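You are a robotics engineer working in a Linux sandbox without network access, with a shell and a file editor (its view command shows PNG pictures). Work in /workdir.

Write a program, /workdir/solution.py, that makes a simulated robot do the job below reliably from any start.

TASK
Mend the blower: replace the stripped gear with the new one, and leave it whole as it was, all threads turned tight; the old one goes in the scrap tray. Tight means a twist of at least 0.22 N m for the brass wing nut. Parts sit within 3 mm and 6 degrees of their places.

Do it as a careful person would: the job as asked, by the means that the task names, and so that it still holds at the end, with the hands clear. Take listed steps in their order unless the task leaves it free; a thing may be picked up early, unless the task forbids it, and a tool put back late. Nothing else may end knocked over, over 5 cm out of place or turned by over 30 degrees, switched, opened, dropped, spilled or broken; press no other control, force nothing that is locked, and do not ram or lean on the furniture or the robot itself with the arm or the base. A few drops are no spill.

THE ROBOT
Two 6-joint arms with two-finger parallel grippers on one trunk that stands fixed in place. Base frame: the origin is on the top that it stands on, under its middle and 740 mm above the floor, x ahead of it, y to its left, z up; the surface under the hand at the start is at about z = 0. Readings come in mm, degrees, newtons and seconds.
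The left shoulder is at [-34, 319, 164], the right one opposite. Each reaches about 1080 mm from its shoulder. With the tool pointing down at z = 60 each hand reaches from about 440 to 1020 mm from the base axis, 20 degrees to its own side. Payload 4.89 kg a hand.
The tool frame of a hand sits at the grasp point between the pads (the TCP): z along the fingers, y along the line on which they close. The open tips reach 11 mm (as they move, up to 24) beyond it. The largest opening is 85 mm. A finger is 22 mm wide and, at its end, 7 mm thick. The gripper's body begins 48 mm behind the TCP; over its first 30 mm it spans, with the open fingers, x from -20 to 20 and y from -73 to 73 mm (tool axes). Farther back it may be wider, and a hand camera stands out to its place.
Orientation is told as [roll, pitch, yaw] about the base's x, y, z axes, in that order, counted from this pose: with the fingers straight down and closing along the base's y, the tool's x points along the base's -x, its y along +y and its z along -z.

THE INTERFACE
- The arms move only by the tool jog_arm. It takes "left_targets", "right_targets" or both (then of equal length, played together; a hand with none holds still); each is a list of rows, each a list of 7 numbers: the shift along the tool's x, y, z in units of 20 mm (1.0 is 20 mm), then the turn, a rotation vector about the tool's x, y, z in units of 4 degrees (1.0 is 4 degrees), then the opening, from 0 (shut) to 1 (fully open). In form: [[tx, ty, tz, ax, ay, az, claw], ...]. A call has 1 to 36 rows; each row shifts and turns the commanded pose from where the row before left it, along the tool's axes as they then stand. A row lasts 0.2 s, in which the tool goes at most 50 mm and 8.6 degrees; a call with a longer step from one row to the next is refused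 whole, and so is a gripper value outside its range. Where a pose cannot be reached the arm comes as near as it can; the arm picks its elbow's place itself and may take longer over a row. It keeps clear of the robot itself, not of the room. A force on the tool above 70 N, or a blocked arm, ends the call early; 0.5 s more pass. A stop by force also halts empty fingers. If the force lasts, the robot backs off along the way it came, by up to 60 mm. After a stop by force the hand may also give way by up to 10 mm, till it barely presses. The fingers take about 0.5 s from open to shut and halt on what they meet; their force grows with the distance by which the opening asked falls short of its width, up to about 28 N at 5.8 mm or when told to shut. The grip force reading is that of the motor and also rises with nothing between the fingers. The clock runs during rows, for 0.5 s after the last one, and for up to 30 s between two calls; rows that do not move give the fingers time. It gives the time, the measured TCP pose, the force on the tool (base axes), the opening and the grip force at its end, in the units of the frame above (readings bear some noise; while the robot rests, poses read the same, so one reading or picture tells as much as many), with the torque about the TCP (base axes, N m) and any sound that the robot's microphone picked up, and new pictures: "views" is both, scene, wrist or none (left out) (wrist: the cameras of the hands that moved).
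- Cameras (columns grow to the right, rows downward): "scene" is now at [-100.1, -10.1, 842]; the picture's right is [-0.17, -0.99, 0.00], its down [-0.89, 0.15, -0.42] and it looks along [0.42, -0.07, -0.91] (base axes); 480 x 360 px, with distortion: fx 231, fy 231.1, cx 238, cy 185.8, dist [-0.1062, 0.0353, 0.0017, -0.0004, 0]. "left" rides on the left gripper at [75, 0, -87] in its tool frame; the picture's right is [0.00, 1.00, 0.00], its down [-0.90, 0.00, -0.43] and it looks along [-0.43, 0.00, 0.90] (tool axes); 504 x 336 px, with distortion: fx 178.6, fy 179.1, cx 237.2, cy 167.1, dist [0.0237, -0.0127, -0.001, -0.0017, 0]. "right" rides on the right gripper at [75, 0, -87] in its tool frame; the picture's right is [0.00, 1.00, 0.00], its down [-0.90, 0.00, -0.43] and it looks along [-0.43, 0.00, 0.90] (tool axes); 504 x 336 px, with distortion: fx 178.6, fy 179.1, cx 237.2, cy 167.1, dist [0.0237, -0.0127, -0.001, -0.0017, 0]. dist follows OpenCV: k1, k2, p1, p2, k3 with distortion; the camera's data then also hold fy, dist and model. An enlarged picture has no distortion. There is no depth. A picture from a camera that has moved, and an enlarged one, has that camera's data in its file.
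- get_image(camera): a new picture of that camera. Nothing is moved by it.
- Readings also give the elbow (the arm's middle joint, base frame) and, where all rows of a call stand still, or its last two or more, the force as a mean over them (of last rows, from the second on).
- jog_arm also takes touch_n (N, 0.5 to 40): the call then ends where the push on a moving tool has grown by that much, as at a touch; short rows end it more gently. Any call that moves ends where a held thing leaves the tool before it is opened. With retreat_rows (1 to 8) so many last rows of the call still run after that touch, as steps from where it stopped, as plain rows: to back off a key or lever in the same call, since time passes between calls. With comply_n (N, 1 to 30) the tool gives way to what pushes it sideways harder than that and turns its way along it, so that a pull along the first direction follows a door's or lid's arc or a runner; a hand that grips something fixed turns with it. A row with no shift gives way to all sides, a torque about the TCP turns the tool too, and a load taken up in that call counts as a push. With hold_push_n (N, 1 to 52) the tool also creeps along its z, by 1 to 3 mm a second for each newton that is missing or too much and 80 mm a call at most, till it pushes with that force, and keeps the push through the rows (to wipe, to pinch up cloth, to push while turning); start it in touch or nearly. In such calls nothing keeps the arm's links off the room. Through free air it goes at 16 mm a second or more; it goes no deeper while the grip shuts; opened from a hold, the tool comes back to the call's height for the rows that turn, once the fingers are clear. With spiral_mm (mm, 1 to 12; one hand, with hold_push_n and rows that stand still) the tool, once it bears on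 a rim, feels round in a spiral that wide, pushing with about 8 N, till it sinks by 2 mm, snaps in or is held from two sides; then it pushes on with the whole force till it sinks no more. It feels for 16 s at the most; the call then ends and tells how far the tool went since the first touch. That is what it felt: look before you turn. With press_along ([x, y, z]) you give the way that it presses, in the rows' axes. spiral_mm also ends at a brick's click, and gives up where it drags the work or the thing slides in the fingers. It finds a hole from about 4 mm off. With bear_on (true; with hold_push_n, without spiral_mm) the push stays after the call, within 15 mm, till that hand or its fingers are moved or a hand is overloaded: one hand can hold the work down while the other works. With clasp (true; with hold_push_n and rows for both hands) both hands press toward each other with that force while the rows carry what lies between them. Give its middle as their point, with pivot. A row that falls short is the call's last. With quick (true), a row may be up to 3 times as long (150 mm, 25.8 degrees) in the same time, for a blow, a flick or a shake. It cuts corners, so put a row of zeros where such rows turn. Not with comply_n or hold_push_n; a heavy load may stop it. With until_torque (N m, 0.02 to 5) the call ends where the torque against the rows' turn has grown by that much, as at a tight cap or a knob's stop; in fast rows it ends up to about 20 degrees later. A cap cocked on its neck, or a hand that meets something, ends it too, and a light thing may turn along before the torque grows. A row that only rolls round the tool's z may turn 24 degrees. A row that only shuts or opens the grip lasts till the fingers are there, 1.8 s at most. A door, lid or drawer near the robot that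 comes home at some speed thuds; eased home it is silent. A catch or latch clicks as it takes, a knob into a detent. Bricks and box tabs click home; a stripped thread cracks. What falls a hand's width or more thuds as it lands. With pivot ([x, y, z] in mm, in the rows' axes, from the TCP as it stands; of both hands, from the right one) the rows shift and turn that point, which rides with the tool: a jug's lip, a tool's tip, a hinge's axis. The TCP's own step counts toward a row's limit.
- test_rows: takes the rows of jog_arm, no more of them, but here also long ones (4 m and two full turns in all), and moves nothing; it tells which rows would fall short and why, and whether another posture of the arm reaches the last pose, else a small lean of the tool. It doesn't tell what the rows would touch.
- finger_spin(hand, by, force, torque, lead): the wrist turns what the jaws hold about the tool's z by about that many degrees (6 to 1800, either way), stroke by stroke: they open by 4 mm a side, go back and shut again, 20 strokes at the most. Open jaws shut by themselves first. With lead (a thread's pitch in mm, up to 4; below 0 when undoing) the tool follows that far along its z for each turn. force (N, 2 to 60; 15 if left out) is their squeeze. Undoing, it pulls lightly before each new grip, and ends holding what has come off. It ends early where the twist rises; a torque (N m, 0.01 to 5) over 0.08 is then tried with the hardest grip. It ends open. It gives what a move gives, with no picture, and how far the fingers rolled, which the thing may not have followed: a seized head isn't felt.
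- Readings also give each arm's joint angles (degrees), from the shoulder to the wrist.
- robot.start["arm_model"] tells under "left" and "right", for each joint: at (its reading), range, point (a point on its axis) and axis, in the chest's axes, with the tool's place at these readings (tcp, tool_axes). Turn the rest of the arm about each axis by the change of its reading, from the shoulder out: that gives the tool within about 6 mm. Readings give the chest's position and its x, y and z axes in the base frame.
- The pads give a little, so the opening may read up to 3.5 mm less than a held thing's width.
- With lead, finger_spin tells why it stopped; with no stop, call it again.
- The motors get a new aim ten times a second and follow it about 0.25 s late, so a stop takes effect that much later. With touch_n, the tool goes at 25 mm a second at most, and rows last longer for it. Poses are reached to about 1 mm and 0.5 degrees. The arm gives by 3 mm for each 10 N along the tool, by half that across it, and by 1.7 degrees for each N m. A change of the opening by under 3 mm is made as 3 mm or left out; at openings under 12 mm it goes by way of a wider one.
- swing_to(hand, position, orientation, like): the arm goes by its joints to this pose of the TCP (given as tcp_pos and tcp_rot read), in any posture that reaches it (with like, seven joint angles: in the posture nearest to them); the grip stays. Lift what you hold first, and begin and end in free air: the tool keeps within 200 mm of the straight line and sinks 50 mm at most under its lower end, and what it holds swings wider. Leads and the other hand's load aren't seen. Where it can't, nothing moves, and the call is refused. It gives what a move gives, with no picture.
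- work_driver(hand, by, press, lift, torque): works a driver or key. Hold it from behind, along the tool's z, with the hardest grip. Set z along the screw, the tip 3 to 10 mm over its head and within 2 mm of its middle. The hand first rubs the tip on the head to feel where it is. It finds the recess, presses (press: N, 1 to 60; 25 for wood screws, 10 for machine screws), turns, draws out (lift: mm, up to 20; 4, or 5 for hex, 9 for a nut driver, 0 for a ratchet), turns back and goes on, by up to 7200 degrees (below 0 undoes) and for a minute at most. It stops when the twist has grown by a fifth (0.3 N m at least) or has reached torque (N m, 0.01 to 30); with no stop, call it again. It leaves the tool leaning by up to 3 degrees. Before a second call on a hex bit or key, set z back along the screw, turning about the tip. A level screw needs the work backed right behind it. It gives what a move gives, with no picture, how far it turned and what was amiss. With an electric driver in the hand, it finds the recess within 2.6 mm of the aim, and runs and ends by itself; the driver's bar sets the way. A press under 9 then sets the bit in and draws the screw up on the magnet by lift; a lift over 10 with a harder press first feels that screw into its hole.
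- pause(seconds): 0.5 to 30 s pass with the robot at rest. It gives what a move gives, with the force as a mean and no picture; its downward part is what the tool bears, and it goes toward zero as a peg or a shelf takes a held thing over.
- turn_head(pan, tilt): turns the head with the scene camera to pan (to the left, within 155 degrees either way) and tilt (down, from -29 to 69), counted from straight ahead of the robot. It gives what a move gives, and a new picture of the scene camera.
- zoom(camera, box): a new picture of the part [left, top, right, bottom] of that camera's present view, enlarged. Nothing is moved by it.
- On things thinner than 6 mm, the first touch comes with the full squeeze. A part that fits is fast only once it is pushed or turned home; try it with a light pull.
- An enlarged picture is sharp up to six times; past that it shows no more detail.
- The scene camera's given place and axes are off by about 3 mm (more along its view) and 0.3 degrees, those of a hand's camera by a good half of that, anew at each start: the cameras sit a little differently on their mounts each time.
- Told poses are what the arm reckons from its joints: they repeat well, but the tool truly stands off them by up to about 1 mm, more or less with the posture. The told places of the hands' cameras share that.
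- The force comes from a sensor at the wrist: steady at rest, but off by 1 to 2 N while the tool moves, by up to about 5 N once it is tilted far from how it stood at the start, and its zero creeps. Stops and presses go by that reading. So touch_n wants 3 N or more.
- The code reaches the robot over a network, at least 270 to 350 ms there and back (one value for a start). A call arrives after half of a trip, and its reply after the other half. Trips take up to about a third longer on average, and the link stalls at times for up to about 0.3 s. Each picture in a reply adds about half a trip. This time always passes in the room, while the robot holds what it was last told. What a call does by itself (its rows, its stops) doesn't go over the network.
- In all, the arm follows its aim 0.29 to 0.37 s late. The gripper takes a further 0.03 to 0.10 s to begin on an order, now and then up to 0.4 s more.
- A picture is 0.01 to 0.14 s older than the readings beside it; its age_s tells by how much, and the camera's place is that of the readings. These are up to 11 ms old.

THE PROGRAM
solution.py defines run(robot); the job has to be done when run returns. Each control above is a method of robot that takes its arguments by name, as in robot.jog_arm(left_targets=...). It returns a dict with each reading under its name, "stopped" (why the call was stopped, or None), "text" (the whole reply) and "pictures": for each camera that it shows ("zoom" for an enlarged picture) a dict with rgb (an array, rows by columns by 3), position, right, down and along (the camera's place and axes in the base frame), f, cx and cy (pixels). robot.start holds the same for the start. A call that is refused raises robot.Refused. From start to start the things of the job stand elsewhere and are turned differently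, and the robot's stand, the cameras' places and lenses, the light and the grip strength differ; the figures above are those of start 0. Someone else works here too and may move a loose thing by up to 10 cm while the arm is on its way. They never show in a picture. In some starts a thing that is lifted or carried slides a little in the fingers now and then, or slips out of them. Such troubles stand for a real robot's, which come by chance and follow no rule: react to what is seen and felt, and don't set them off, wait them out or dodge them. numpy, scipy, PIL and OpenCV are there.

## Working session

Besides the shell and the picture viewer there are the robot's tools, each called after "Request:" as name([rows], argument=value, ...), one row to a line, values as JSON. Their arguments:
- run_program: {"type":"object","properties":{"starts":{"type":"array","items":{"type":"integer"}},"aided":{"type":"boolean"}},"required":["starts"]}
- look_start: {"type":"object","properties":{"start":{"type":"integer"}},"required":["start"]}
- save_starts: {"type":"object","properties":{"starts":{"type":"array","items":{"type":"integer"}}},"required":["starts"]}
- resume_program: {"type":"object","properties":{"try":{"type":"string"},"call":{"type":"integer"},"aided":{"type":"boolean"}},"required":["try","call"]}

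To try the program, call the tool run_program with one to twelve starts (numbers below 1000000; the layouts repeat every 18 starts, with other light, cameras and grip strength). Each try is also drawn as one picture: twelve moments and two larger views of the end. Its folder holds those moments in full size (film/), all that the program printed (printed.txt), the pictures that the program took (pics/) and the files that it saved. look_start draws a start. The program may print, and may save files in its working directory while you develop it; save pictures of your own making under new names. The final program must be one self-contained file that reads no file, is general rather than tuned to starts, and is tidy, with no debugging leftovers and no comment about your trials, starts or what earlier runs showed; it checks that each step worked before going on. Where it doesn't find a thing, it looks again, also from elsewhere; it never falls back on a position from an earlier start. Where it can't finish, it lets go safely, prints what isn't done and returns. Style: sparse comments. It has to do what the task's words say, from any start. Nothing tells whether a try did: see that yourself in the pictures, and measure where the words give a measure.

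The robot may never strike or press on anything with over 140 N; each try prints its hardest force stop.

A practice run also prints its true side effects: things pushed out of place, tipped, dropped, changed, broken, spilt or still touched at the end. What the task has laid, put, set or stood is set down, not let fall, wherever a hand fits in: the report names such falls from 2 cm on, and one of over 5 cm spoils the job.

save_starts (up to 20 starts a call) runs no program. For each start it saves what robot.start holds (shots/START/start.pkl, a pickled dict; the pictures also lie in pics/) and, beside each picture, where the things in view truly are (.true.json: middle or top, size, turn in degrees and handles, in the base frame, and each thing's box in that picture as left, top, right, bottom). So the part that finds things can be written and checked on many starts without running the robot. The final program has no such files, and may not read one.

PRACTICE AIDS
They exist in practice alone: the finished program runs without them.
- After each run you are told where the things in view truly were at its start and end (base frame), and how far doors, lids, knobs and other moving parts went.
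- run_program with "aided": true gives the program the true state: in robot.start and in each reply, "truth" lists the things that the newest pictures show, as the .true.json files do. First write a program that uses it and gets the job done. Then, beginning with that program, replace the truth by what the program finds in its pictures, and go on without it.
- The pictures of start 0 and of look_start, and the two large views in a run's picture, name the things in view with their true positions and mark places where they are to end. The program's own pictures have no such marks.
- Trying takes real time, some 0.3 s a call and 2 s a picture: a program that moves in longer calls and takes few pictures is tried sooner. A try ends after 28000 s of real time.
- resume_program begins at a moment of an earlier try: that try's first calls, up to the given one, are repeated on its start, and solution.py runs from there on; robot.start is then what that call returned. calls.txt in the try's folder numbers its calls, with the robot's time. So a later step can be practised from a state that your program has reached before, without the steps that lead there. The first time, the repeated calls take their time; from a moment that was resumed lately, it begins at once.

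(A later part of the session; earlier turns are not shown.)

```bash
cd /workdir && cat src/h_bench.py
```

```text
# ---------------------------------------------------------------- knowing where things are

LIKELY, SURE = 0.19, 0.32


class Gone(Stuck):
    """A thing isn't where it was last seen."""

    def __init__(self, thing):
        super().__init__(f'the {thing.name} is not where it was')
        self.thing = thing


class Bench:
    """The robot at its table, and what it has seen there."""

    def __init__(self, robot):
        self.link = Link(robot)
        self.arms = [Arm(name, self.link) for name in ('left', 'right')]
        self.arm, self.missed = None, []
        self.old, self.new = make_gear('stripped gear', 'brown', 0.35), make_gear('new gear', 'gold', 0.5)
        self.cover, self.nut, self.crank = make_cover(), make_nut(), make_crank()
        self.tray, self.leaflet = make_tray(), make_leaflet()
        self.blower = Blower({self.old: self.old.seat, self.cover: self.cover.seat, self.nut: frame(z=NUT_DOWN),
                              self.crank: self.crank.seat @ frame(pitch=3)})
        self.parts = [self.new, self.old, self.cover, self.nut, self.crank]
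        self.things = [self.blower, self.tray, self.leaflet, *self.parts]
        self.space = Space(self.arms, self.things)

    @property
    def held(self):
        return self.arm and self.arm.held

    def place(self, thing, pose):
        thing.pose = pose
        self.blower.update()

    def use(self, arm):
        """Only one arm works at a time; the other is parked."""
        if self.arm and self.arm is not arm:
            self.space.park(self.arm)
        self.arm = arm

    def standing(self, but):
        """The things that stand by themselves."""
        return [thing for thing in self.things
                if thing.pose is not None and thing not in (but, self.held) and thing not in self.blower.parts]

    def screen(self, thing):
        """What may hide the thing."""
        shape = Shape()
        if self.held is not thing and thing not in self.blower.parts:
            shape = self.surroundings(thing)
            if self.held:
                shape.add(self.held.shape, self.arm.at @ self.arm.hold, drawn=False)
        return shape

    def look(self, thing, pose, margin):
        return self.arm.look(apply(pose, thing.shape.corners), margin, self.screen(thing))

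    def overview(self, pan=0):
        self.use(None)
        return Picture(self.link('turn_head', pan=pan, tilt=66)['pictures']['scene'], np.zeros(6))

    def survey(self):
        for arm in self.arms:
            arm.fold()
            self.space.note_parked(arm)
        self.seek(self.blower)
        for arm in self.arms:
            self.space.park(arm)
        whole = self.overview()
        self.space.table = Table(whole, np.vstack([*self.space.parked.values(), MAST]))
        self.find_leaflet(whole)
        for thing in (self.tray, self.new):
            self.seek(thing)

    def find_leaflet(self, whole):
        """The leaflet is in the arms' way; it stands where the picture is busiest with print."""
        spots = CELLS[::3, ::3][self.space.table.within[::3, ::3] > 130]
        face = np.array([[z / 2, y, z] for z in np.linspace(25, 240, 6) for y in np.linspace(-185, 185, 9)])
        best = LIKELY
        for pan in (0, -25, 25):
            view = self.overview(pan) if pan else whole
            busy = cv2.blur(np.float32(cv2.cornerMinEigenVal(view.layers[..., 0], 5, 3) > 0.018 ** 2), (9, 9))
            faces = (apply(frame(yaw=yaw), face) + np.c_[spots, np.zeros(len(spots))][:, None] for yaw in range(-90, 91, 10))
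            share = np.max([cv2.remap(busy, np.float32(view.pixels(f)), None, cv2.INTER_LINEAR).mean(1) for f in faces], 0)
            pose, score = search([view], self.leaflet.shape, spots[share >= 0.87 * share.max()], 12, range(-90, 91, 5), tries=8)
            print('leaflet', np.round(pose[:2, 3]), round(yaw_of(pose)), round(score, 2))  #dbg
            if score > best:
                best, self.leaflet.pose = score, pose
            if best > SURE:
                return

    def tiles(self):
        """Places that cover the table between them."""
        on = self.space.table.within > -20 if self.space.table else MIDDLE
        return sorted(CELLS[::45, ::45][on[::45, ::45]], key=lambda cell: norm(cell - [300, 0]))

    def hover(self, centre, height, roll=0.0, exact=False):
        """Bring a hand's camera over the place, calibrated if exact; tells whether that could be done."""
        for arm in [self.arm] if self.held else sorted(self.arms, key=lambda arm: (not arm.calibrated, arm is not self.arm)):
            arm.opening = 0 if arm.held else 85
            pose = self.space.vantage(arm, centre, height, roll)
            if pose is not None:
                self.use(arm)
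                if exact and not arm.calibrated and not self.held:
                    self.calibrate(self.blower)
                if self.space.go(arm, pose):
                    return True
        return False

    def from_above(self, centre):
        """A hand camera's whole view from over the place, or None."""
        if not self.hover(centre, 290):
            return None
        return Picture(self.link('get_image', camera=self.arm.name)['pictures'][self.arm.name], self.arm.camera.mount)

    def lookouts(self, thing):
        """Whole views in which to look for the thing, each with places to comb."""
        if thing.pose is not None:
            last = apply(thing.pose, thing.middle)[:2]
            yield self.from_above(last), [last]
        if not self.held:
            whole = self.overview()
            yield whole, []
            if self.space.table and thing is not self.blower:
                behind = self.blower.pose[:2, 3] + 110 * unit(self.blower.pose[:2, 3] - whole.eye[:2, 3])
                yield self.from_above(behind), [behind]
            yield self.overview(), self.tiles()
            for pan in (30, -30):
                yield self.overview(pan), []
        for tile in self.tiles() if self.space.table else ():
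            yield self.from_above(tile), [tile]

    def find(self, thing):
        """Look for the thing standing on the table, from one place after another; tells whether it was found."""
        shape = self.blower.rough if thing is self.blower else thing.shape
        step = 8 if thing is self.blower else 4 if thing.radius > 50 else 3
        yaws = np.arange(0, thing.period, 5 if thing.period < 90 else 8)
        for view, places in self.lookouts(thing):
            if view is None:
                continue
            leads = [(place, 128, SURE) for place in places]
            if thing.colour:
                mask = tints(view, thing.middle[2])[thing.colour] & self.vacant(thing, CELLS)
                leads[:0] = [(CELLS[patch].mean(0), 15 + 0.6 * thing.radius, LIKELY)
                             for patch in patches(mask, thing.radius ** 2 / 6)[:3]]
            for centre, reach, enough in leads:
                spots = grid(centre, reach + norm(thing.middle[:2]), step)
                spots = spots[self.vacant(thing, spots)]
                if not len(spots):
                    continue
                area = np.vstack([ring(reach + thing.radius, z, *centre, n=8) for z in (0, thing.middle[2])])
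                if self.arm:
                    picture = self.arm.look(area, 0, self.screen(thing))
                else:
                    picture = self.link.zoom('scene', view, area, 0, self.screen(thing))
                pose, score = search([picture], shape, spots, step, yaws, thing.rest)
                print('find', thing.name, self.arm and self.arm.name, np.round(centre), round(reach), '->', np.round(pose[:2, 3]), round(yaw_of(pose)), round(score, 2))  #dbg
                if score > enough:
                    thing.astray = False
                    self.place(thing, pose)
                    return True
        return False

    def vacant(self, thing, spots):
        """Which of the spots are on the table and not taken by something else."""
        flat = spots.reshape(-1, 2)
        free = np.ones(len(flat), bool)
        if self.space.table:
            free &= self.space.table.within[cell_of(flat)] > 0
        for other in self.standing(thing):
            if (thing, other) != (self.tray, self.old):
                free &= other.distances(np.c_[flat, np.full(len(flat), 10.0), np.zeros(len(flat))]) > 3
        return free.reshape(spots.shape[:-1])

    def surroundings(self, part, but=()):
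        shape = Shape()
        for thing in self.standing(part):
            if thing not in but:
                shape.add(self.blower.rough if thing is self.blower else thing.shape, thing.pose, drawn=False)
        return shape

    def sight_lines(self, view, part):
        """Lines (a point on the table and the camera's place) along which the view shows the part's colour."""
        known = self.surroundings(part, but=[self.tray] if part is self.cover else [self.tray, self.blower])
        for other in self.blower.parts if part is not self.cover else ():
            if other.colour != 'green':
                known.add(other.shape, other.pose, drawn=False)
        eye = view.eye[:3, 3]
        mask = tints(view, 0)[part.colour] & (self.space.table.within > 0)
        mask[mask] = ~known.hides(np.c_[CELLS[mask], np.zeros(mask.sum())], eye, grown=6)
        return [(np.r_[CELLS[patch].mean(0), 0], eye) for patch in patches(mask, part.spread ** 2 / 2.5)[:5]]

    def judge(self, part, pictures, line):
        """The pose along the line that the pictures bear out best and that something supports, with its evidence."""
        step, found = max(3, part.spread / 7), []
        for lie in part.lies:
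            site = apply(lie, part.sites[0])
            spots = grid(line[np.abs(line[:, 2] - site[2]).argmin()], part.spread + 10, step)
            yaws = np.arange(0, part.period if abs(lie[2, 2]) > 0.9 else 360, 5)
            found.append(search(pictures, part.shape, spots, step, yaws, frame(*-site[:2]) @ lie))
        shifts = np.array([[*spot, point[2]] for point in line for spot in grid(point, part.spread, step)])
        turns = [T @ frame(*-part.sites[0]) for T in part.tumbles]
        found += [(pose, 0.85 * score) for pose, score in search_freely(pictures, part.shape, turns, shifts, step)]
        around, dots = self.surroundings(part), part.shape.dots(3)
        misfits = [max(0, abs(around.depth(apply(pose, dots))) - 2.5) / 4.5 for pose, _ in found]
        print('    ranks', ' '.join(f'{s:.2f}/{tilt_of(p):.0f}/{m:.1f}' for (p, s), m in zip(found[:12], misfits)))  #dbg
        return max(((pose, score * np.exp(-misfit ** 2)) for (pose, score), misfit in zip(found, misfits)), key=lambda one: one[1])

    def inspect(self, part, foot, eye):
        """Look from two sides for the part, lying anyhow along that line. Gives its pose and the evidence."""
        line = foot + np.outer(np.arange(5, 150, max(4.5, part.spread / 5)), (eye - foot) / eye[2])
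        line = line[(line[:, 2] < 60) | (self.blower.distances(np.c_[line, np.zeros(len(line))]) < 60)]
        reach = part.spread + np.linalg.norm(part.shape.corners - part.sites[0], axis=1).max()
        area = np.vstack([ring(reach, z, x, y, n=8) for x, y, z in line[[0, -1]]])
        pictures = []
        for roll in (-80, 80):
            if self.hover(line.mean(0), line[-1, 2] + 50 + 0.6 * reach, roll, exact=True):
                pictures.append(self.arm.look(area, 0, self.screen(part)))
        if not pictures:
            return part.pose, 0.0
        pose, score = self.judge(part, pictures, line)
        return pose, score * (0.2 + 0.4 * len(pictures))

    def find_fallen(self, part):
        """Look for a part that may lie in any attitude, on the table or on other things; near where it fell first."""
        if part.fell is None:
            part.fell = apply(part.pose, part.sites[0]) * [1, 1, 0]
        fell, best, found, tried = part.fell, 0.0, None, []
        for count, (view, _) in enumerate(self.lookouts(part)):
            lines = [*(self.sight_lines(view, part) if view else ()), (fell, fell + 1000 * UP)]
            for foot, eye in sorted(lines, key=lambda line: norm(line[0] - fell) + 110 * (line[0] is fell)):
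                away = norm(foot - fell)
                if away < 200 + 100 * count and all(norm(foot - other) > part.spread for other in tried):
                    tried.append(foot)
                    pose, score = self.inspect(part, foot, eye)
                    print('inspect', part.name, np.round(foot), round(away), '->', np.round(apply(pose, part.middle)), 'tilt', round(tilt_of(pose)), round(score, 2))  #dbg
                    best, found = max((best, found), (score / (1 + (away / 600) ** 2), pose), key=lambda one: one[0])
                    if best > 0.55 * part.clarity:
                        break
            if best > max(0.55 - 0.08 * count, 0.3) * part.clarity:
                self.file(part, found)
                return True
        return False

    def seek(self, thing):
        thing.lost = True
        self.blower.parts.pop(thing, None)
        self.blower.update()
        searches = [self.find]
        if thing in self.parts and thing.pose is not None:
            searches.insert(0 if thing.astray else 1, self.find_fallen)
        if not any(look_for(thing) for look_for in searches):
            raise Stuck(f'the {thing.name} is nowhere to be seen')
        thing.lost = False

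    def file(self, part, pose):
        """Note whether the part sits on the blower, stands free on the table or lies astray."""
        local, flat = inv(self.blower.pose) @ pose, pose @ inv(part.rest)
        off = step_between(part.seat, local)
        seated = (norm(off[:2]) < 2.5 and (-10 if part is self.nut else -3) < off[2] < 3 and tilt_of(local) < 6
                  and (part.period < 360 or abs(off[5]) < 10))
        free = min(other.distances(carried(pose, part.balls)).min() for other in self.standing(part)) > 0
        stands = free and abs(flat[2, 3]) < 4 and tilt_of(flat) < 7
        part.astray = not (seated or stands)
        print('file', part.name, 'seated', seated, 'stands', stands, 'free', free, np.round(off))  #dbg
        if seated:
            self.blower.parts[part] = frame(*part.seat[:2, 3], local[2, 3] if part is self.nut else part.seat[2, 3], yaw_of(local))
        self.place(part, frame(*flat[:2, 3], 0, yaw_of(flat)) @ part.rest if stands else pose)

    def sight(self, thing, reach=0):
        """Measure the thing with the working hand's camera; it may be off by reach. Gives the picture."""
        picture = self.look(thing, thing.pose, reach + 8)
        pose = thing.pose
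        if reach:
            step = 1.5 + thing.radius / 80
            yaws = yaw_of(pose) + np.array([0, -5, 5, -10, 10][:3 if thing.radius > 70 else 5])
            pose, _ = search([picture], thing.shape, grid(pose[:2, 3], reach, step), step, yaws, thing.rest)
        pose = fit([(picture, thing.shape)], pose, [3, 3, 0.3, 0.15, 0.15, 4], about=inv(thing.rest))
        score = evidence(picture, thing.shape, pose)
        print('  sight', thing.name, step_between(thing.pose, pose), round(score, 2))  #dbg
        if score < LIKELY:
            raise Gone(thing)
        self.place(thing, pose)
        return picture

    def calibrate(self, thing):
        """Find how the hand's camera sits on its mount, from views of the thing at several rolls."""
        arm, pictures, seen = self.arm, [], []
        top = max(thing.shape.corners[:, 2].max(), 60)
        arm.opening = 85
        for roll, above in ((-100, 45), (0, 95), (100, 45)):
            pose = self.space.vantage(arm, apply(thing.pose, thing.shape.corners.mean(0)), top + above, roll)
            if pose is not None and self.space.go(arm, pose):
                pictures.append(self.sight(thing, 25))
                seen.append(thing.pose[:2, 3])
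        if len(pictures) > 1:
            slopes = np.vstack([np.c_[np.eye(2), -picture.told[:2, :3]] for picture in pictures])
            prior = np.c_[np.zeros((3, 2)), 0.1 * np.eye(3)]
            found = np.linalg.lstsq(np.vstack([slopes, prior]), np.r_[np.ravel(seen), np.zeros(3)], rcond=None)[0]
            mount = arm.camera.mount
            mount[:3] += found[2:]
            pose = frame(*(found[:2] - seen[-1])) @ thing.pose
            for start in (3.0, 1.0):
                pose = fit([(picture, thing.shape) for picture in pictures], pose, [3, 3, 0.1, 0.1, 0.1, 3], start,
                           inv(thing.rest), mount_doubt=[3, 3, 3, 0.25, 0.25, 0.25])
            print('mount', arm.name, arm.camera.mount, [round(evidence(p, thing.shape, pose), 2) for p in pictures], pose[:3, 3], round(yaw_of(pose), 2), round(tilt_of(pose), 2))  #dbg
            if min(evidence(picture, thing.shape, pose) for picture in pictures) < LIKELY or norm(mount[:3]) > 10:
                mount[:] = 0
                raise Gone(thing)
            self.place(thing, pose)
            arm.calibrated = True

    def sight_on_blower(self, part, turned=0):
        """Measure a part that sits on the blower and may be turned by that much. Gives its pose there."""
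        pose = part.pose
        picture = self.look(part, pose, 12)
        if turned:
            yaws = yaw_of(pose) + np.arange(-turned, turned + 1, 120 / part.radius)
            rests = [inv(frame(*pose[:2, 3], 0, yaw_of(pose))) @ pose]
            if part is self.nut:
                rests = [frame(z=self.blower.pose[2, 3] + z) for z in np.linspace(NUT_DOWN, part.seat[2, 3], 5)]
            found = [search([picture], part.shape, grid(pose[:2, 3], 1, 1), 1.5, yaws, rest, tries=2) for rest in rests]
            pose = max(found, key=lambda one: one[1])[0]
        pose = fit([(picture, part.shape)], pose, [0.5, 0.5, 3, 1.5, 1.5, 4])
        score = evidence(picture, part.shape, pose)
        print('  on blower', part.name, step_between(self.blower.pose @ part.seat, pose), round(score, 2))  #dbg
        if score < LIKELY:
            raise Gone(part)
        self.blower.parts[part] = inv(self.blower.pose) @ pose
        self.blower.update()
        return self.blower.parts[part]

    def sight_held(self):
        """Measure how the part sits in the fingers, where it may have slid or swung."""
        arm, part = self.arm, self.held
        picture = self.look(part, arm.at @ arm.hold, 12)
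        tool = picture.told @ inv(arm.bracket)
        best, hold = -1.0, arm.hold
        for x, z, swing in itertools.product((0, -5, 5), (0, 5, -5), (0, -8, 8)):
            pose = nudged(tool, [x, 0, z, 0, swing, 0]) @ arm.hold
            for start in (3.0, 1.5):
                pose = fit([(picture, part.shape)], pose, [2, 0.4, 2, 0.5, 3, 1.5], start, inv(arm.hold))
            score = evidence(picture, part.shape, pose)
            if score > best:
                best, hold = score, inv(tool) @ pose
            if best > 0.85 * part.clarity:
                break
        print('  held', part.name, step_between(np.eye(4), hold @ inv(arm.hold)), round(best, 2), x, z, swing, arm.gap)  #dbg
        if best < LIKELY or abs(arm.gap - part.width) > 3:
            raise Stuck(f'the {part.name} has slid in the fingers')
        arm.hold = hold
```

```bash
cd /workdir && sed -n 1,300p src/i_job.py
```

```text
# ---------------------------------------------------------------- gripping a part that lies anyhow

SLANTS = np.array(list(itertools.product(np.arange(-45, 61, 7.5), (0, -15, 15, -30, 30))))
SLANTED = np.array([frame(pitch=lean, roll=side) @ FLIP for lean, side in SLANTS])
AWKWARD = np.abs(SLANTS) @ [0.15, 0.5]


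@functools.lru_cache(maxsize=None)
def gripper_dots(gap):
    return gripper_shape(gap).dots(3)


def tilts(part, hold):
    """How far from upright the part is, for each slant of the tool."""
    return np.degrees(np.arccos(np.clip(SLANTED[:, 2, :3] @ (hold @ inv(part.rest))[:3, 2], -1, 1)))


def setting(part, hold, gap):
    """How ill the held part can be set upright on the table, and the pose in which that goes best."""
    lowest = (apply(hold, part.shape.corners) @ SLANTED[:, 2, :3].T).min(0)
    fall = np.maximum(0, lowest - (gripper_dots(round(gap)) @ SLANTED[:, 2, :3].T).min(0))
    costs = tilts(part, hold) + AWKWARD + fall ** 2 / 3
    k = costs.argmin()
    return costs[k], raised(SLANTED[k] @ hold, fall[k] - lowest[k])


class Relief:
    """The heights of what stands round a part, with and without it."""

    def __init__(self, part, others):
        self.dots = apply(part.pose, part.shape.dots(1.5))
        axis = np.arange(-part.radius - 110, part.radius + 110, 1.5)
        spots = np.stack(np.meshgrid(axis, axis, indexing='ij'), -1) + self.dots[:, :2].mean(0)
        own, ground = (shape.heights(spots.reshape(-1, 2)).reshape(spots.shape[:2])
                       for shape in (Shape().add(part.shape, part.pose), others))
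        self.corner, self.ground = spots[0, 0], cv2.dilate(ground, np.ones((3, 3))) + 1.5
        self.whole = np.maximum(self.ground, own)

    def lack(self, heights, tool, gap):
        """How much higher the gripper would have to be."""
        points = apply(tool, gripper_dots(round(gap)))
        i, j = np.clip(np.round((points[:, :2] - self.corner) / 1.5).astype(int), 0, len(heights) - 1).T
        return (heights[i, j] - points[:, 2]).max()

    def pinch(self, tips, spare):
        """The deepest grip at or above these tips: its flaw, the tool's pose and the width. None if it wouldn't hold."""
        for _ in range(4):
            x, y, z = apply(inv(tips), self.dots).T
            between = (np.abs(x) < 11) & (z < 0) & (z > -38)
            low, high = y[between].min(initial=1000), y[between].max(initial=-1000)
            width = high - low
            if not 10 < width < 85 - spare:
                return None
            tips = tips @ frame(y=(low + high) / 2)
            tool = tips @ frame(z=-fingertip(width))
            lack = max(self.lack(self.ground, tool, width), self.lack(self.whole, tool, width + spare))
            if lack < 0.3:
                contacts = [np.c_[x, z][between & (np.abs(y - side) < 0.8)] for side in (low, high)]
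                inset = min(np.minimum(11 - np.abs(spots[:, 0]), -spots[:, 1]).max() for spots in contacts)
                skew = cdist(*contacts).min() / width
                return (5 * max(0, 7 - inset) + 80 * skew, tool, width) if inset > 2.5 and skew < 0.45 else None
            tips = raised(tips, lack)
        return None


# ---------------------------------------------------------------- handling the parts

HOVER = 85.0


class Handling(Bench):
    def strain(self, arm, part, pose, grasp, touched):
        """How ill it suits the arm to grip the part there, and to rise with it."""
        tool = pose @ grasp
        slant = 0.0
        if self.blower in touched and part is not self.nut:
            slant = abs(wrap(yaw_of(inv(self.blower.pose) @ tool), 180))
        if slant > 25:
            return np.inf
        poses = [tool, raised(tool, HOVER)]
        if self.blower in touched and part is self.nut:
            poses += [arm.pose([*arm.polar(tool)[:5], roll]) for roll in (-110, -55, 0, 55, 110)]
        load = NO_LOAD if pose is part.pose else carried(inv(grasp), part.balls)
        return slant / 2 + max(self.space.strain(arm, T, part.opening, load, part, touched) for T in poses)

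    def round_about(self, thing):
        """What the fingers may come close to at that thing."""
        return [self.blower, *self.blower.parts] if thing is self.blower or thing in self.blower.parts else [thing]

    def goals(self, part, target):
        if target is self.blower:
            return part.alike(self.blower.pose @ part.seat)
        return [self.tray.pose @ frame(x, 0, 4, yaw) for x in (0, -22, 22) for yaw in range(0, 360, 40)]

    def reluctance(self, arm, tool):
        """What speaks against that hand: a change of arms, and grips like this one that went wrong."""
        alike = sum(one is arm and norm(step_between(tool, other)) < 15 for one, other in self.missed)
        return 25 * (arm is not self.arm) + 15 * (not arm.calibrated) + 80 * alike

    def carriage(self, arm, part, grasp, target, start):
        """The strain and index of the goals to which the arm can carry the part, the easiest first."""
        goals, state = self.goals(part, target), (part.width, carried(inv(grasp), part.balls), part)
        costs = [self.strain(arm, part, goal, grasp, self.round_about(target)) for goal in goals]
        for k in np.argsort(costs)[:4]:
            if costs[k] < np.inf and self.space.passable(arm, start, raised(goals[k] @ grasp, HOVER), state):
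                yield costs[k], k

    def choose(self, part, target=None):
        """The arm and grasp that serve best to take the part and bring it to the target, if any do."""
        best, choice = np.inf, None
        upright = part is self.nut and part in self.blower.parts
        for lean, arm, turn in itertools.product([0] if upright else [0, 8, -8, 15, -15, 22, -22], self.arms, part.turns):
            grasp = part.grasp(turn, lean)
            over = raised(part.pose @ grasp, HOVER)
            cost = 4 * abs(lean) + self.reluctance(arm, part.pose @ grasp)
            if cost < best:
                cost += self.strain(arm, part, part.pose, grasp, self.round_about(part))
            if cost < best and target:
                cost += next(self.carriage(arm, part, grasp, target, over), [np.inf])[0]
            if cost < best and self.space.passable(arm, arm.at, over, (part.opening, NO_LOAD, None)):
                best, choice = cost, (arm, grasp)
                said = arm.name, turn, lean, round(cost)  #dbg
        print('choose', part.name, target and target.name, choice and said)  #dbg
        return choice

    def reach_over(self, arm, tool, opening):
        self.missed.append((arm, tool))
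        arm.opening = opening
        if not self.space.go(arm, raised(tool, HOVER)):
            raise Stuck(f'no clear way for the {arm.name} arm')

    def take_hold(self, part, arm, grasp):
        """Close the fingers on the part, looking at it on the way."""
        seated = part in self.blower.parts
        base = self.blower if seated else part
        self.use(arm)
        if not arm.calibrated:
            self.calibrate(base)
        self.reach_over(arm, part.pose @ grasp, part.opening)
        self.sight(base, 25)
        if seated and part is self.crank:
            turn = yaw_of(self.sight_on_blower(part, 10))
            part.seat = frame(*part.seat[:3, 3], turn)
            self.new.seat = frame(*self.new.seat[:3, 3], -GEARING * turn)
        if seated and part is self.nut:
            local = self.sight_on_blower(part, 90)
            self.blower.parts[part] = frame(z=local[2, 3], yaw=yaw_of(local))
            self.blower.update()
            grasp = min((part.grasp(turn) for turn in part.turns), key=lambda g: abs(arm.polar(part.pose @ g)[5]))
        above = 25 if seated else part.boxes[0, 5]
        arm.settle(raised(part.pose @ grasp, HOVER))
        if arm.creep(above - HOVER, 8, gently=0):
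            raise Gone(base)
        if not seated:
            self.sight(part)
        arm.settle(raised(part.pose @ grasp, above))
        if arm.creep((part.pose @ grasp - arm.at)[2, 3], 6, gently=6):
            raise Gone(base)
        arm.settle(part.pose @ grasp)
        arm.idle_twist = arm.reading('moment')[2]
        arm.grip(0)
        print('  gripped', part.name, arm.gap, arm.reading('ft_force'), arm.reading('moment'), step_between(part.pose @ grasp, arm.at))  #dbg
        if abs(arm.gap - part.width) > 2:
            raise Gone(base)
        arm.held, arm.hold, part.fell = part, inv(grasp), None
        self.missed.pop()

    def lift(self):
        """Draw the part off the blower or up from the table."""
        arm, part = self.arm, self.held
        drawn = 0.0
        if part in self.blower.parts:
            drawn = part.draw + 4
            if arm.creep(drawn, 15, gently=0):
                raise Stuck(f'the {part.name} does not come off')
            del self.blower.parts[part]
            self.blower.update()
        arm.move(raised(arm.at, HOVER - drawn))
        self.sight_held()

    def lower(self, goal, gently=20, beyond=8):
        """Go straight down till the load bears; tells how far it then is above the goal."""
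        if not self.arm.creep(goal[2, 3] - beyond - self.arm.at[2, 3], 6, gently):
            raise Stuck(f'nothing bears the {self.held.name}')
        return self.arm.at[2, 3] - goal[2, 3]

    def let_go(self, opening=None):
        arm, part = self.arm, self.held
        self.place(part, arm.at @ arm.hold)
        arm.grip(opening or max(part.opening, min(arm.gap + 10, 85)))
        arm.held = None
        arm.move(raised(arm.at, HOVER))

    def lay_down(self, shared=False, blind=False):
        """Lay the part on a free place. Blind, it isn't known well how it sits in the fingers."""
        arm, part = self.arm, self.held
        grasp, attitude = inv(arm.hold), setting(part, arm.hold, arm.gap)[1] if blind else part.rest
        attitude = frame(*-apply(attitude, part.middle)[:2]) @ attitude
        for spot in itertools.islice(self.space.free_spots(arm, part, shared), 20):
            poses = [frame(*spot, 0, yaw) @ attitude for yaw in range(0, 360, 30)]
            poses = [pose for pose in poses if self.space.table.bare[cell_of(apply(pose, part.corners))].min() > 8]
            ranked = sorted(((self.strain(arm, part, pose, grasp, []), pose) for pose in poses), key=lambda one: one[0])
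            pose = next((pose for cost, pose in ranked[:3]
                         if cost < np.inf and self.space.go(arm, raised(pose @ grasp, HOVER))), None)
            if pose is None:
                continue
            if not blind:
                self.sight_held()
                grasp = inv(arm.hold)
                arm.settle(raised(pose @ grasp, HOVER))
            short = self.lower(pose @ grasp, 60, 30) if blind else self.lower(pose @ grasp)
            print('  laid', part.name, round(short, 1))  #dbg
            if short < 5 or blind:
                self.let_go()
                part.pose, part.astray = pose, blind
                return self.seek(part) if blind else self.sight(part, 25)
            arm.move(raised(arm.at, HOVER - short))
        raise Stuck(f'no room on the table for the {part.name}')

    def bring(self, target):
        """Carry the part over the target and look at both. Gives the pose where the part is to go."""
        arm, part = self.arm, self.held

        def over():
            return raised(self.goals(part, target)[k] @ inv(arm.hold), HOVER)

        for _, k in self.carriage(arm, part, inv(arm.hold), target, arm.at):
            if part is self.cover:
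                # From straight above, the cover would hide the blower.
                asides = [(self.space.strain(arm, T, *arm.state), T) for T in (over() @ frame(y=y) for y in (-125, 125))]
                if any(cost < np.inf and self.space.go(arm, T) for cost, T in sorted(asides, key=lambda one: one[0])):
                    self.sight(target, 25)
            if self.space.go(arm, over()):
                self.sight_held()
                if part is not self.cover:
                    self.sight(target, 25)
                arm.settle(over())
                return self.goals(part, target)[k]
        raise Stuck(f'the {target.name} is out of reach')

    def push(self, rows=None, **options):
        arm = self.arm
        arm.jog(rows or [arm.row()] * 3, hold_push_n=8, press_along=(-arm.at[2, :3]).tolist(), **options)
        print('  push', len(rows or []), options, arm.reading('ft_force'), self.link.readings['stopped'])  #dbg

    def rock(self):
        """Turn the part to and fro under a light push, so that teeth or flats can drop in."""
        arm = self.arm
        turn = np.r_[0, 0, 0, arm.at[2, :3] * (0.5 if self.held is self.cover else 2.5)]
        self.push([arm.row(turn * way) for way in [1] * 4 + [-1] * 8 + [1] * 6 + [-1] * 2])

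    def feel(self):
        """Feel round for the hole."""
        self.push(spiral_mm=3)

    def slide_on(self, pose):
        """Slide the part down onto the blower, to that pose."""
        arm, part = self.arm, self.held
        goal = pose @ inv(arm.hold)
        if arm.creep(part.draw + 5 - HOVER, 6, gently=0):
            raise Stuck(f'the {part.name} met something over the blower')
        arm.settle(raised(goal, part.draw + 5))
        for remedy in (self.push, self.feel, self.rock, self.feel, self.rock, None):
            short = self.lower(goal, gently=HOVER)
            print('  lowered', part.name, round(short, 2), arm.reading('ft_force'), arm.reading('moment'), step_between(goal, arm.at))  #dbg
            if -4 < short < 3:
                self.blower.parts[part] = inv(self.blower.pose) @ pose
                return self.let_go()
            if short < 0 or not remedy:
                raise Stuck(f'the {part.name} does not go on')
            remedy()


# ---------------------------------------------------------------- picking up what has fallen

class Righting(Handling):
    def choose_pinch(self, part):
        """The arm, tool pose, width and opening that serve best to set the part upright."""
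        relief = Relief(part, self.surroundings(part))
        turned = [(awkward, frame(yaw=yaw) @ slant) for awkward, slant in zip(AWKWARD, SLANTED) for yaw in range(0, 360, 10)]
        hopes = [awkward + min(tilts(part, inv(T) @ part.pose) + AWKWARD) for awkward, T in turned]
        best, choice, blocked = np.inf, None, 0
        for k, site, x, spare in itertools.product(np.argsort(hopes), apply(part.pose, part.sites), (0, -7, 7), (13, 7)):
            if hopes[k] + 25 > best or blocked > 40:
                break
            grip = relief.pinch(frame(*site) @ turned[k][1] @ frame(x, 0, 11), spare)
            if not grip:
                continue
            flaw, tool, width = grip
            flaw += turned[k][0] + setting(part, inv(tool) @ part.pose, width)[0] + 15 * (spare < 10)
            for arm in self.arms:
                cost, over = flaw + self.reluctance(arm, tool) / 2, raised(tool, HOVER)
                if cost < best:
                    cost += max(self.space.strain(arm, T, width + spare, NO_LOAD, part, self.things) for T in (tool, over)) / 3
                if cost < best and not self.space.passable(arm, arm.at, over, (width + spare, NO_LOAD, None)):
                    blocked += 1
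                elif cost < best:
                    best, choice = cost, (arm, tool, width, width + spare)
```

```bash
cd /workdir && sed -n 300,600p src/i_job.py
```

```text
                    best, choice = cost, (arm, tool, width, width + spare)
                    said = arm.name, SLANTS[k // 36], round(width), spare, 'hope', round(hopes[k]), 'grip', round(grip[0]), 'cost', round(cost)  #dbg
        if not choice:
            part.lost = True
            raise Stuck(f'the {part.name} lies where the fingers cannot take it')
        print('pinch', part.name, *said)  #dbg
        return choice

    def way_out(self, part):
        """How far and which way the part has to go to be out from under the gear case."""
        x, y, z = apply(inv(self.blower.pose) @ part.pose, part.shape.dots(3)).T
        under = (z < 44) & (x > 0) & (x < 106) & (np.abs(y) < 48)
        if not under.any():
            return 0.0, UP
        lengths = [112 - x[under].min(), 54 - y[under].min(), 54 + y[under].max()]
        return min(lengths), self.blower.pose[:3, :3] @ [(1, 0, 0.03), (0, 1, 0.03), (0, -1, 0.03)][np.argmin(lengths)]

    def pinch_up(self, part):
        arm, tool, width, opening = self.choose_pinch(part)
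        self.use(arm)
        self.reach_over(arm, tool, opening)
        arm.settle(raised(tool, HOVER))
        if arm.creep(-HOVER, 6, gently=40) and (arm.at - tool)[2, 3] > 3:
            raise Gone(part)
        arm.grip(0)
        print('  pinched', part.name, round(width, 1), arm.gap, arm.reading('ft_force'), step_between(tool, arm.at))  #dbg
        if arm.gap < max(3.5, width / 4):
            raise Gone(part)
        arm.held, arm.hold, part.fell = part, inv(arm.at) @ part.pose, None
        length, way = self.way_out(part)
        if length and arm.creep(length, 9, gently=0, way=way) or arm.creep(HOVER, 9, gently=0):
            arm.creep(tool[2, 3] - arm.at[2, 3], 4, gently=HOVER)
            self.let_go(opening)
            raise Gone(part)
        self.missed.pop()

    def right(self, part):
        """Stand the part upright on a free place, turning it over in stages if need be."""
        for _ in range(5):
            self.pinch_up(part)
            self.lay_down(blind=True)
            if not part.astray:
                return
        raise Stuck(f'the {part.name} does not stand')


# ---------------------------------------------------------------- the wing nut

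PITCH, FORK, TIGHT = 1.25, 21.0, 0.3


class Threading(Handling):
    def roll_rows(self, by, pace=22.5):
        count = int(np.ceil(abs(by) / pace))
        return [self.arm.row([0, 0, 0, 0, 0, by / count]) for _ in range(count)]

    def stroke_left(self, way):
        """How far the hand may still roll clockwise (way 1) or the other way (-1)."""
        return 90 - way * self.arm.side * self.arm.polar(self.arm.at)[5]

    def stroke(self, by, pace, **options):
        """Turn the nut, following the thread; tells whether that ended early."""
        arm = self.arm
        rows = self.roll_rows(by, pace)
        rows.insert(len(rows) // 2, arm.row([0, 0, PITCH * by / 360, 0, 0, 0]))
        stopped = arm.jog(rows + [arm.row()], **options)
        print('  stroke', round(by), arm.reading('ft_force'), arm.reading('moment'), arm.at[:3, 3], arm.gap, stopped)  #dbg
        if abs(arm.gap - self.nut.width) > 2:
            raise Stuck('the wing nut has turned in the fingers')
        return bool(stopped)

    def reset_fingers(self, roll, opening):
        """Let go of the nut, roll the hand and close it again to that opening."""
        arm = self.arm
        arm.opening = self.nut.opening
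        rows = [arm.row(), *self.roll_rows(roll), arm.row()]
        arm.opening = opening
        if arm.jog(rows + [arm.row()]) or abs(arm.gap - (opening or self.nut.width)) > 3:
            raise Stuck('the wing nut was missed')

    def threaded(self):
        """Whether the nut holds against a light pull."""
        arm = self.arm
        before = arm.rest()
        arm.jog([arm.row([0, 0, -2.5, 0, 0, 0])] + [arm.row()] * 4)
        pull = (before - arm.reading('ft_force'))[2]
        print('  pull', before, round(pull, 1), arm.at[:3, 3])  #dbg
        arm.jog([arm.row([0, 0, 2.5, 0, 0, 0]), arm.row()])
        return pull > 2.8

    def nut_height(self):
        return (inv(self.blower.pose) @ self.arm.at @ self.arm.hold)[2, 3]

    def unscrew(self):
        pace = 6.0
        for _ in range(22):
            if self.stroke_left(-1) > 5:
                self.stroke(-self.stroke_left(-1), pace)
                pace = 22.5
            if self.nut_height() > self.nut.seat[2, 3] - 1.2 and not self.threaded():
                return
            self.reset_fingers(180, 0)
        raise Stuck('the wing nut does not come off')

    def run_down(self):
        """Turn the nut down, slowly on the last turns; tells whether the twist rose."""
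        self.arm.jog([self.arm.row([0, 0, 0.6, 0, 0, 0])])
        while self.nut_height() > NUT_DOWN - 3:
            pace = 22.5 if self.nut_height() > NUT_DOWN + 1.5 else 7.5
            if self.stroke_left(1) > 5 and self.stroke(self.stroke_left(1), pace, until_torque=0.12):
                return True
            self.reset_fingers(-180, 0)
        return False

    def tighten(self):
        """Lay the fingers across the wings, where they can't slide off, and turn till the twist stays over the mark."""
        arm, twists = self.arm, [0.0]
        self.reset_fingers(-65 if self.stroke_left(-1) > 45 else 115, FORK)
        while min(twists[-2:]) < TIGHT:
            if len(twists) > 30:
                raise Stuck('the wing nut does not get tight')
            arm.jog(self.roll_rows(3.5 if twists[-1] < TIGHT / 2 else 2) + [arm.row()] * 3)
            twists.append(arm.reading('moment')[2] - arm.idle_twist)
            print('   twist', round(arm.polar(arm.at)[5], 1), arm.reading('ft_force'), arm.reading('moment'), arm.gap, self.link.readings['stopped'])  #dbg
        print('  twists', np.array(twists), arm.idle_twist, arm.gap)  #dbg


# ---------------------------------------------------------------- the job

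class Job(Threading, Righting):
    def grab(self, part, target=None):
        """Take hold of the part, first moving it to a better place if no grasp serves where it is."""
        choice = self.choose(part, target)
        if not choice and (target or part not in self.blower.parts):
            if part in self.blower.parts or self.choose(part):
                self.pick(part)
                self.lay_down(shared=True)
            else:
                self.right(part)
            choice = self.choose(part, target) or self.choose(part)
        if not choice:
            raise Stuck(f'the {part.name} is out of reach')
        self.take_hold(part, *choice)

    def pick(self, part, target=None):
        if self.held is part:
            return
        self.grab(part, target)
        if part is self.nut and part in self.blower.parts:
            self.unscrew()
        self.lift()

    def put_aside(self, part):
        if part in self.blower.parts or self.held is part:
            self.pick(part)
            self.lay_down()

    def scrapped(self, part):
        extent = np.abs(apply(inv(self.tray.pose) @ part.pose, part.shape.corners)).max(0)
        return part is self.old and self.held is not part and np.all(extent < [66, 51, 58])

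    def scrap(self, part):
        if self.scrapped(part):
            part.astray = False
            return
        self.pick(part, self.tray)
        pose = self.bring(self.tray)
        short = self.lower(pose @ inv(self.arm.hold))
        print('  in tray', round(short, 1))  #dbg
        if short > 6:
            raise Stuck(f'the {part.name} is not on the floor of the tray')
        self.let_go()
        self.sight(self.tray)

    def sits(self, part):
        """Whether the part is seen in its place on the blower."""
        self.sight(self.blower, 10)
        local = self.sight_on_blower(part)
        return norm((local - part.seat)[:3, 3]) < 2.5 and tilt_of(local) < 5.5

    def put_on(self, part):
        if part in self.blower.parts:
            self.put_aside(part)
        self.pick(part, self.blower)
        self.slide_on(self.bring(self.blower))
        if not self.sits(part):
            raise Stuck(f'the {part.name} does not sit in its place')

    def screw_on(self, nut):
        if nut not in self.blower.parts:
            self.put_on(nut)
        self.grab(nut)
        bears = self.run_down()
        if bears:
            self.tighten()
        self.blower.parts[nut] = frame(z=NUT_DOWN)
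        self.let_go()
        self.sight(self.blower, 10)
        if self.sight_on_blower(nut, 90)[2, 3] > NUT_DOWN + 2.5:
            self.put_aside(nut)
            raise Stuck('the wing nut did not go down the thread')
        if not bears:
            raise Stuck('the wing nut is not tight yet')

    def free_hand(self):
        """Get the hand up and clear. A part that is still on the blower is left there."""
        arm, part = self.arm, self.held
        if part in self.blower.parts and part is not self.nut and arm.gap > 3:
            arm.creep(-part.draw - 8, 4, gently=part.draw + 8)
        if not part or part in self.blower.parts or arm.gap < 3:
            arm.held = None
            arm.grip(arm.opening or min(85.0, arm.gap + 10))
        if arm.at[2, 3] < 230:
            arm.creep(min(HOVER, 240 - arm.at[2, 3]), 25, gently=0)

    def recover(self, trouble, repeated):
        """Come back to a state in which the place of every thing is known, and every part is upright."""
        if isinstance(trouble, Gone):
            thing = trouble.thing
            thing.lost = True
            thing.astray |= thing in self.blower.parts or thing in self.parts and repeated
        elif self.held and self.arm.gap < 3:
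            self.held.pose, self.held.lost, self.held.astray = self.arm.at @ self.arm.hold, True, True
        if self.arm:
            self.free_hand()
        if self.held and not any(thing.lost for thing in self.things):
            self.lay_down(blind=True)
        for thing in self.things:
            if thing.lost:
                self.seek(thing)
        for part in self.parts:
            if part.astray and not self.held and not (repeated and self.scrapped(part)):
                self.right(part)

    def attempt(self, step, part):
        troubles = []
        while len(troubles) < 9:
            try:
                if troubles:
                    self.recover(troubles[-1], str(troubles[-1]) in map(str, troubles[:-1]))
                return step(part)
            except Stuck as trouble:
                print(f'Trouble: {trouble}.')
                troubles.append(trouble)
        raise troubles[-1]

    def steps(self):
        return [('take off the crank', self.put_aside, self.crank), ('take off the wing nut', self.put_aside, self.nut),
                ('take off the cover', self.put_aside, self.cover), ('scrap the stripped gear', self.scrap, self.old),
                ('put on the new gear', self.put_on, self.new), ('put on the cover', self.put_on, self.cover),
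                ('tighten the wing nut', self.screw_on, self.nut), ('put on the crank', self.put_on, self.crank)]

    def withdraw(self):
        """Set down whatever is held, and park."""
        if self.arm and self.held:
            self.free_hand()
        if self.held:
            try:
                self.lay_down(blind=True)
            except Stuck:
                if self.held:
                    self.arm.creep(-self.arm.at[2, 3], 4)
                    self.let_go()
        self.use(None)


def run(robot):
    job = Job(robot)
    steps = job.steps()
    try:
        job.survey()
        while steps:
            job.attempt(*steps[0][1:])
            del steps[0]
        print('The blower is mended.')
    except Stuck as trouble:
        print(f'Giving up, as {trouble}. Not done: {", ".join(step[0] for step in steps)}.')
    try:
        job.withdraw()
    except Stuck as trouble:
        print(f'The hands are not parked, as {trouble}.')
```

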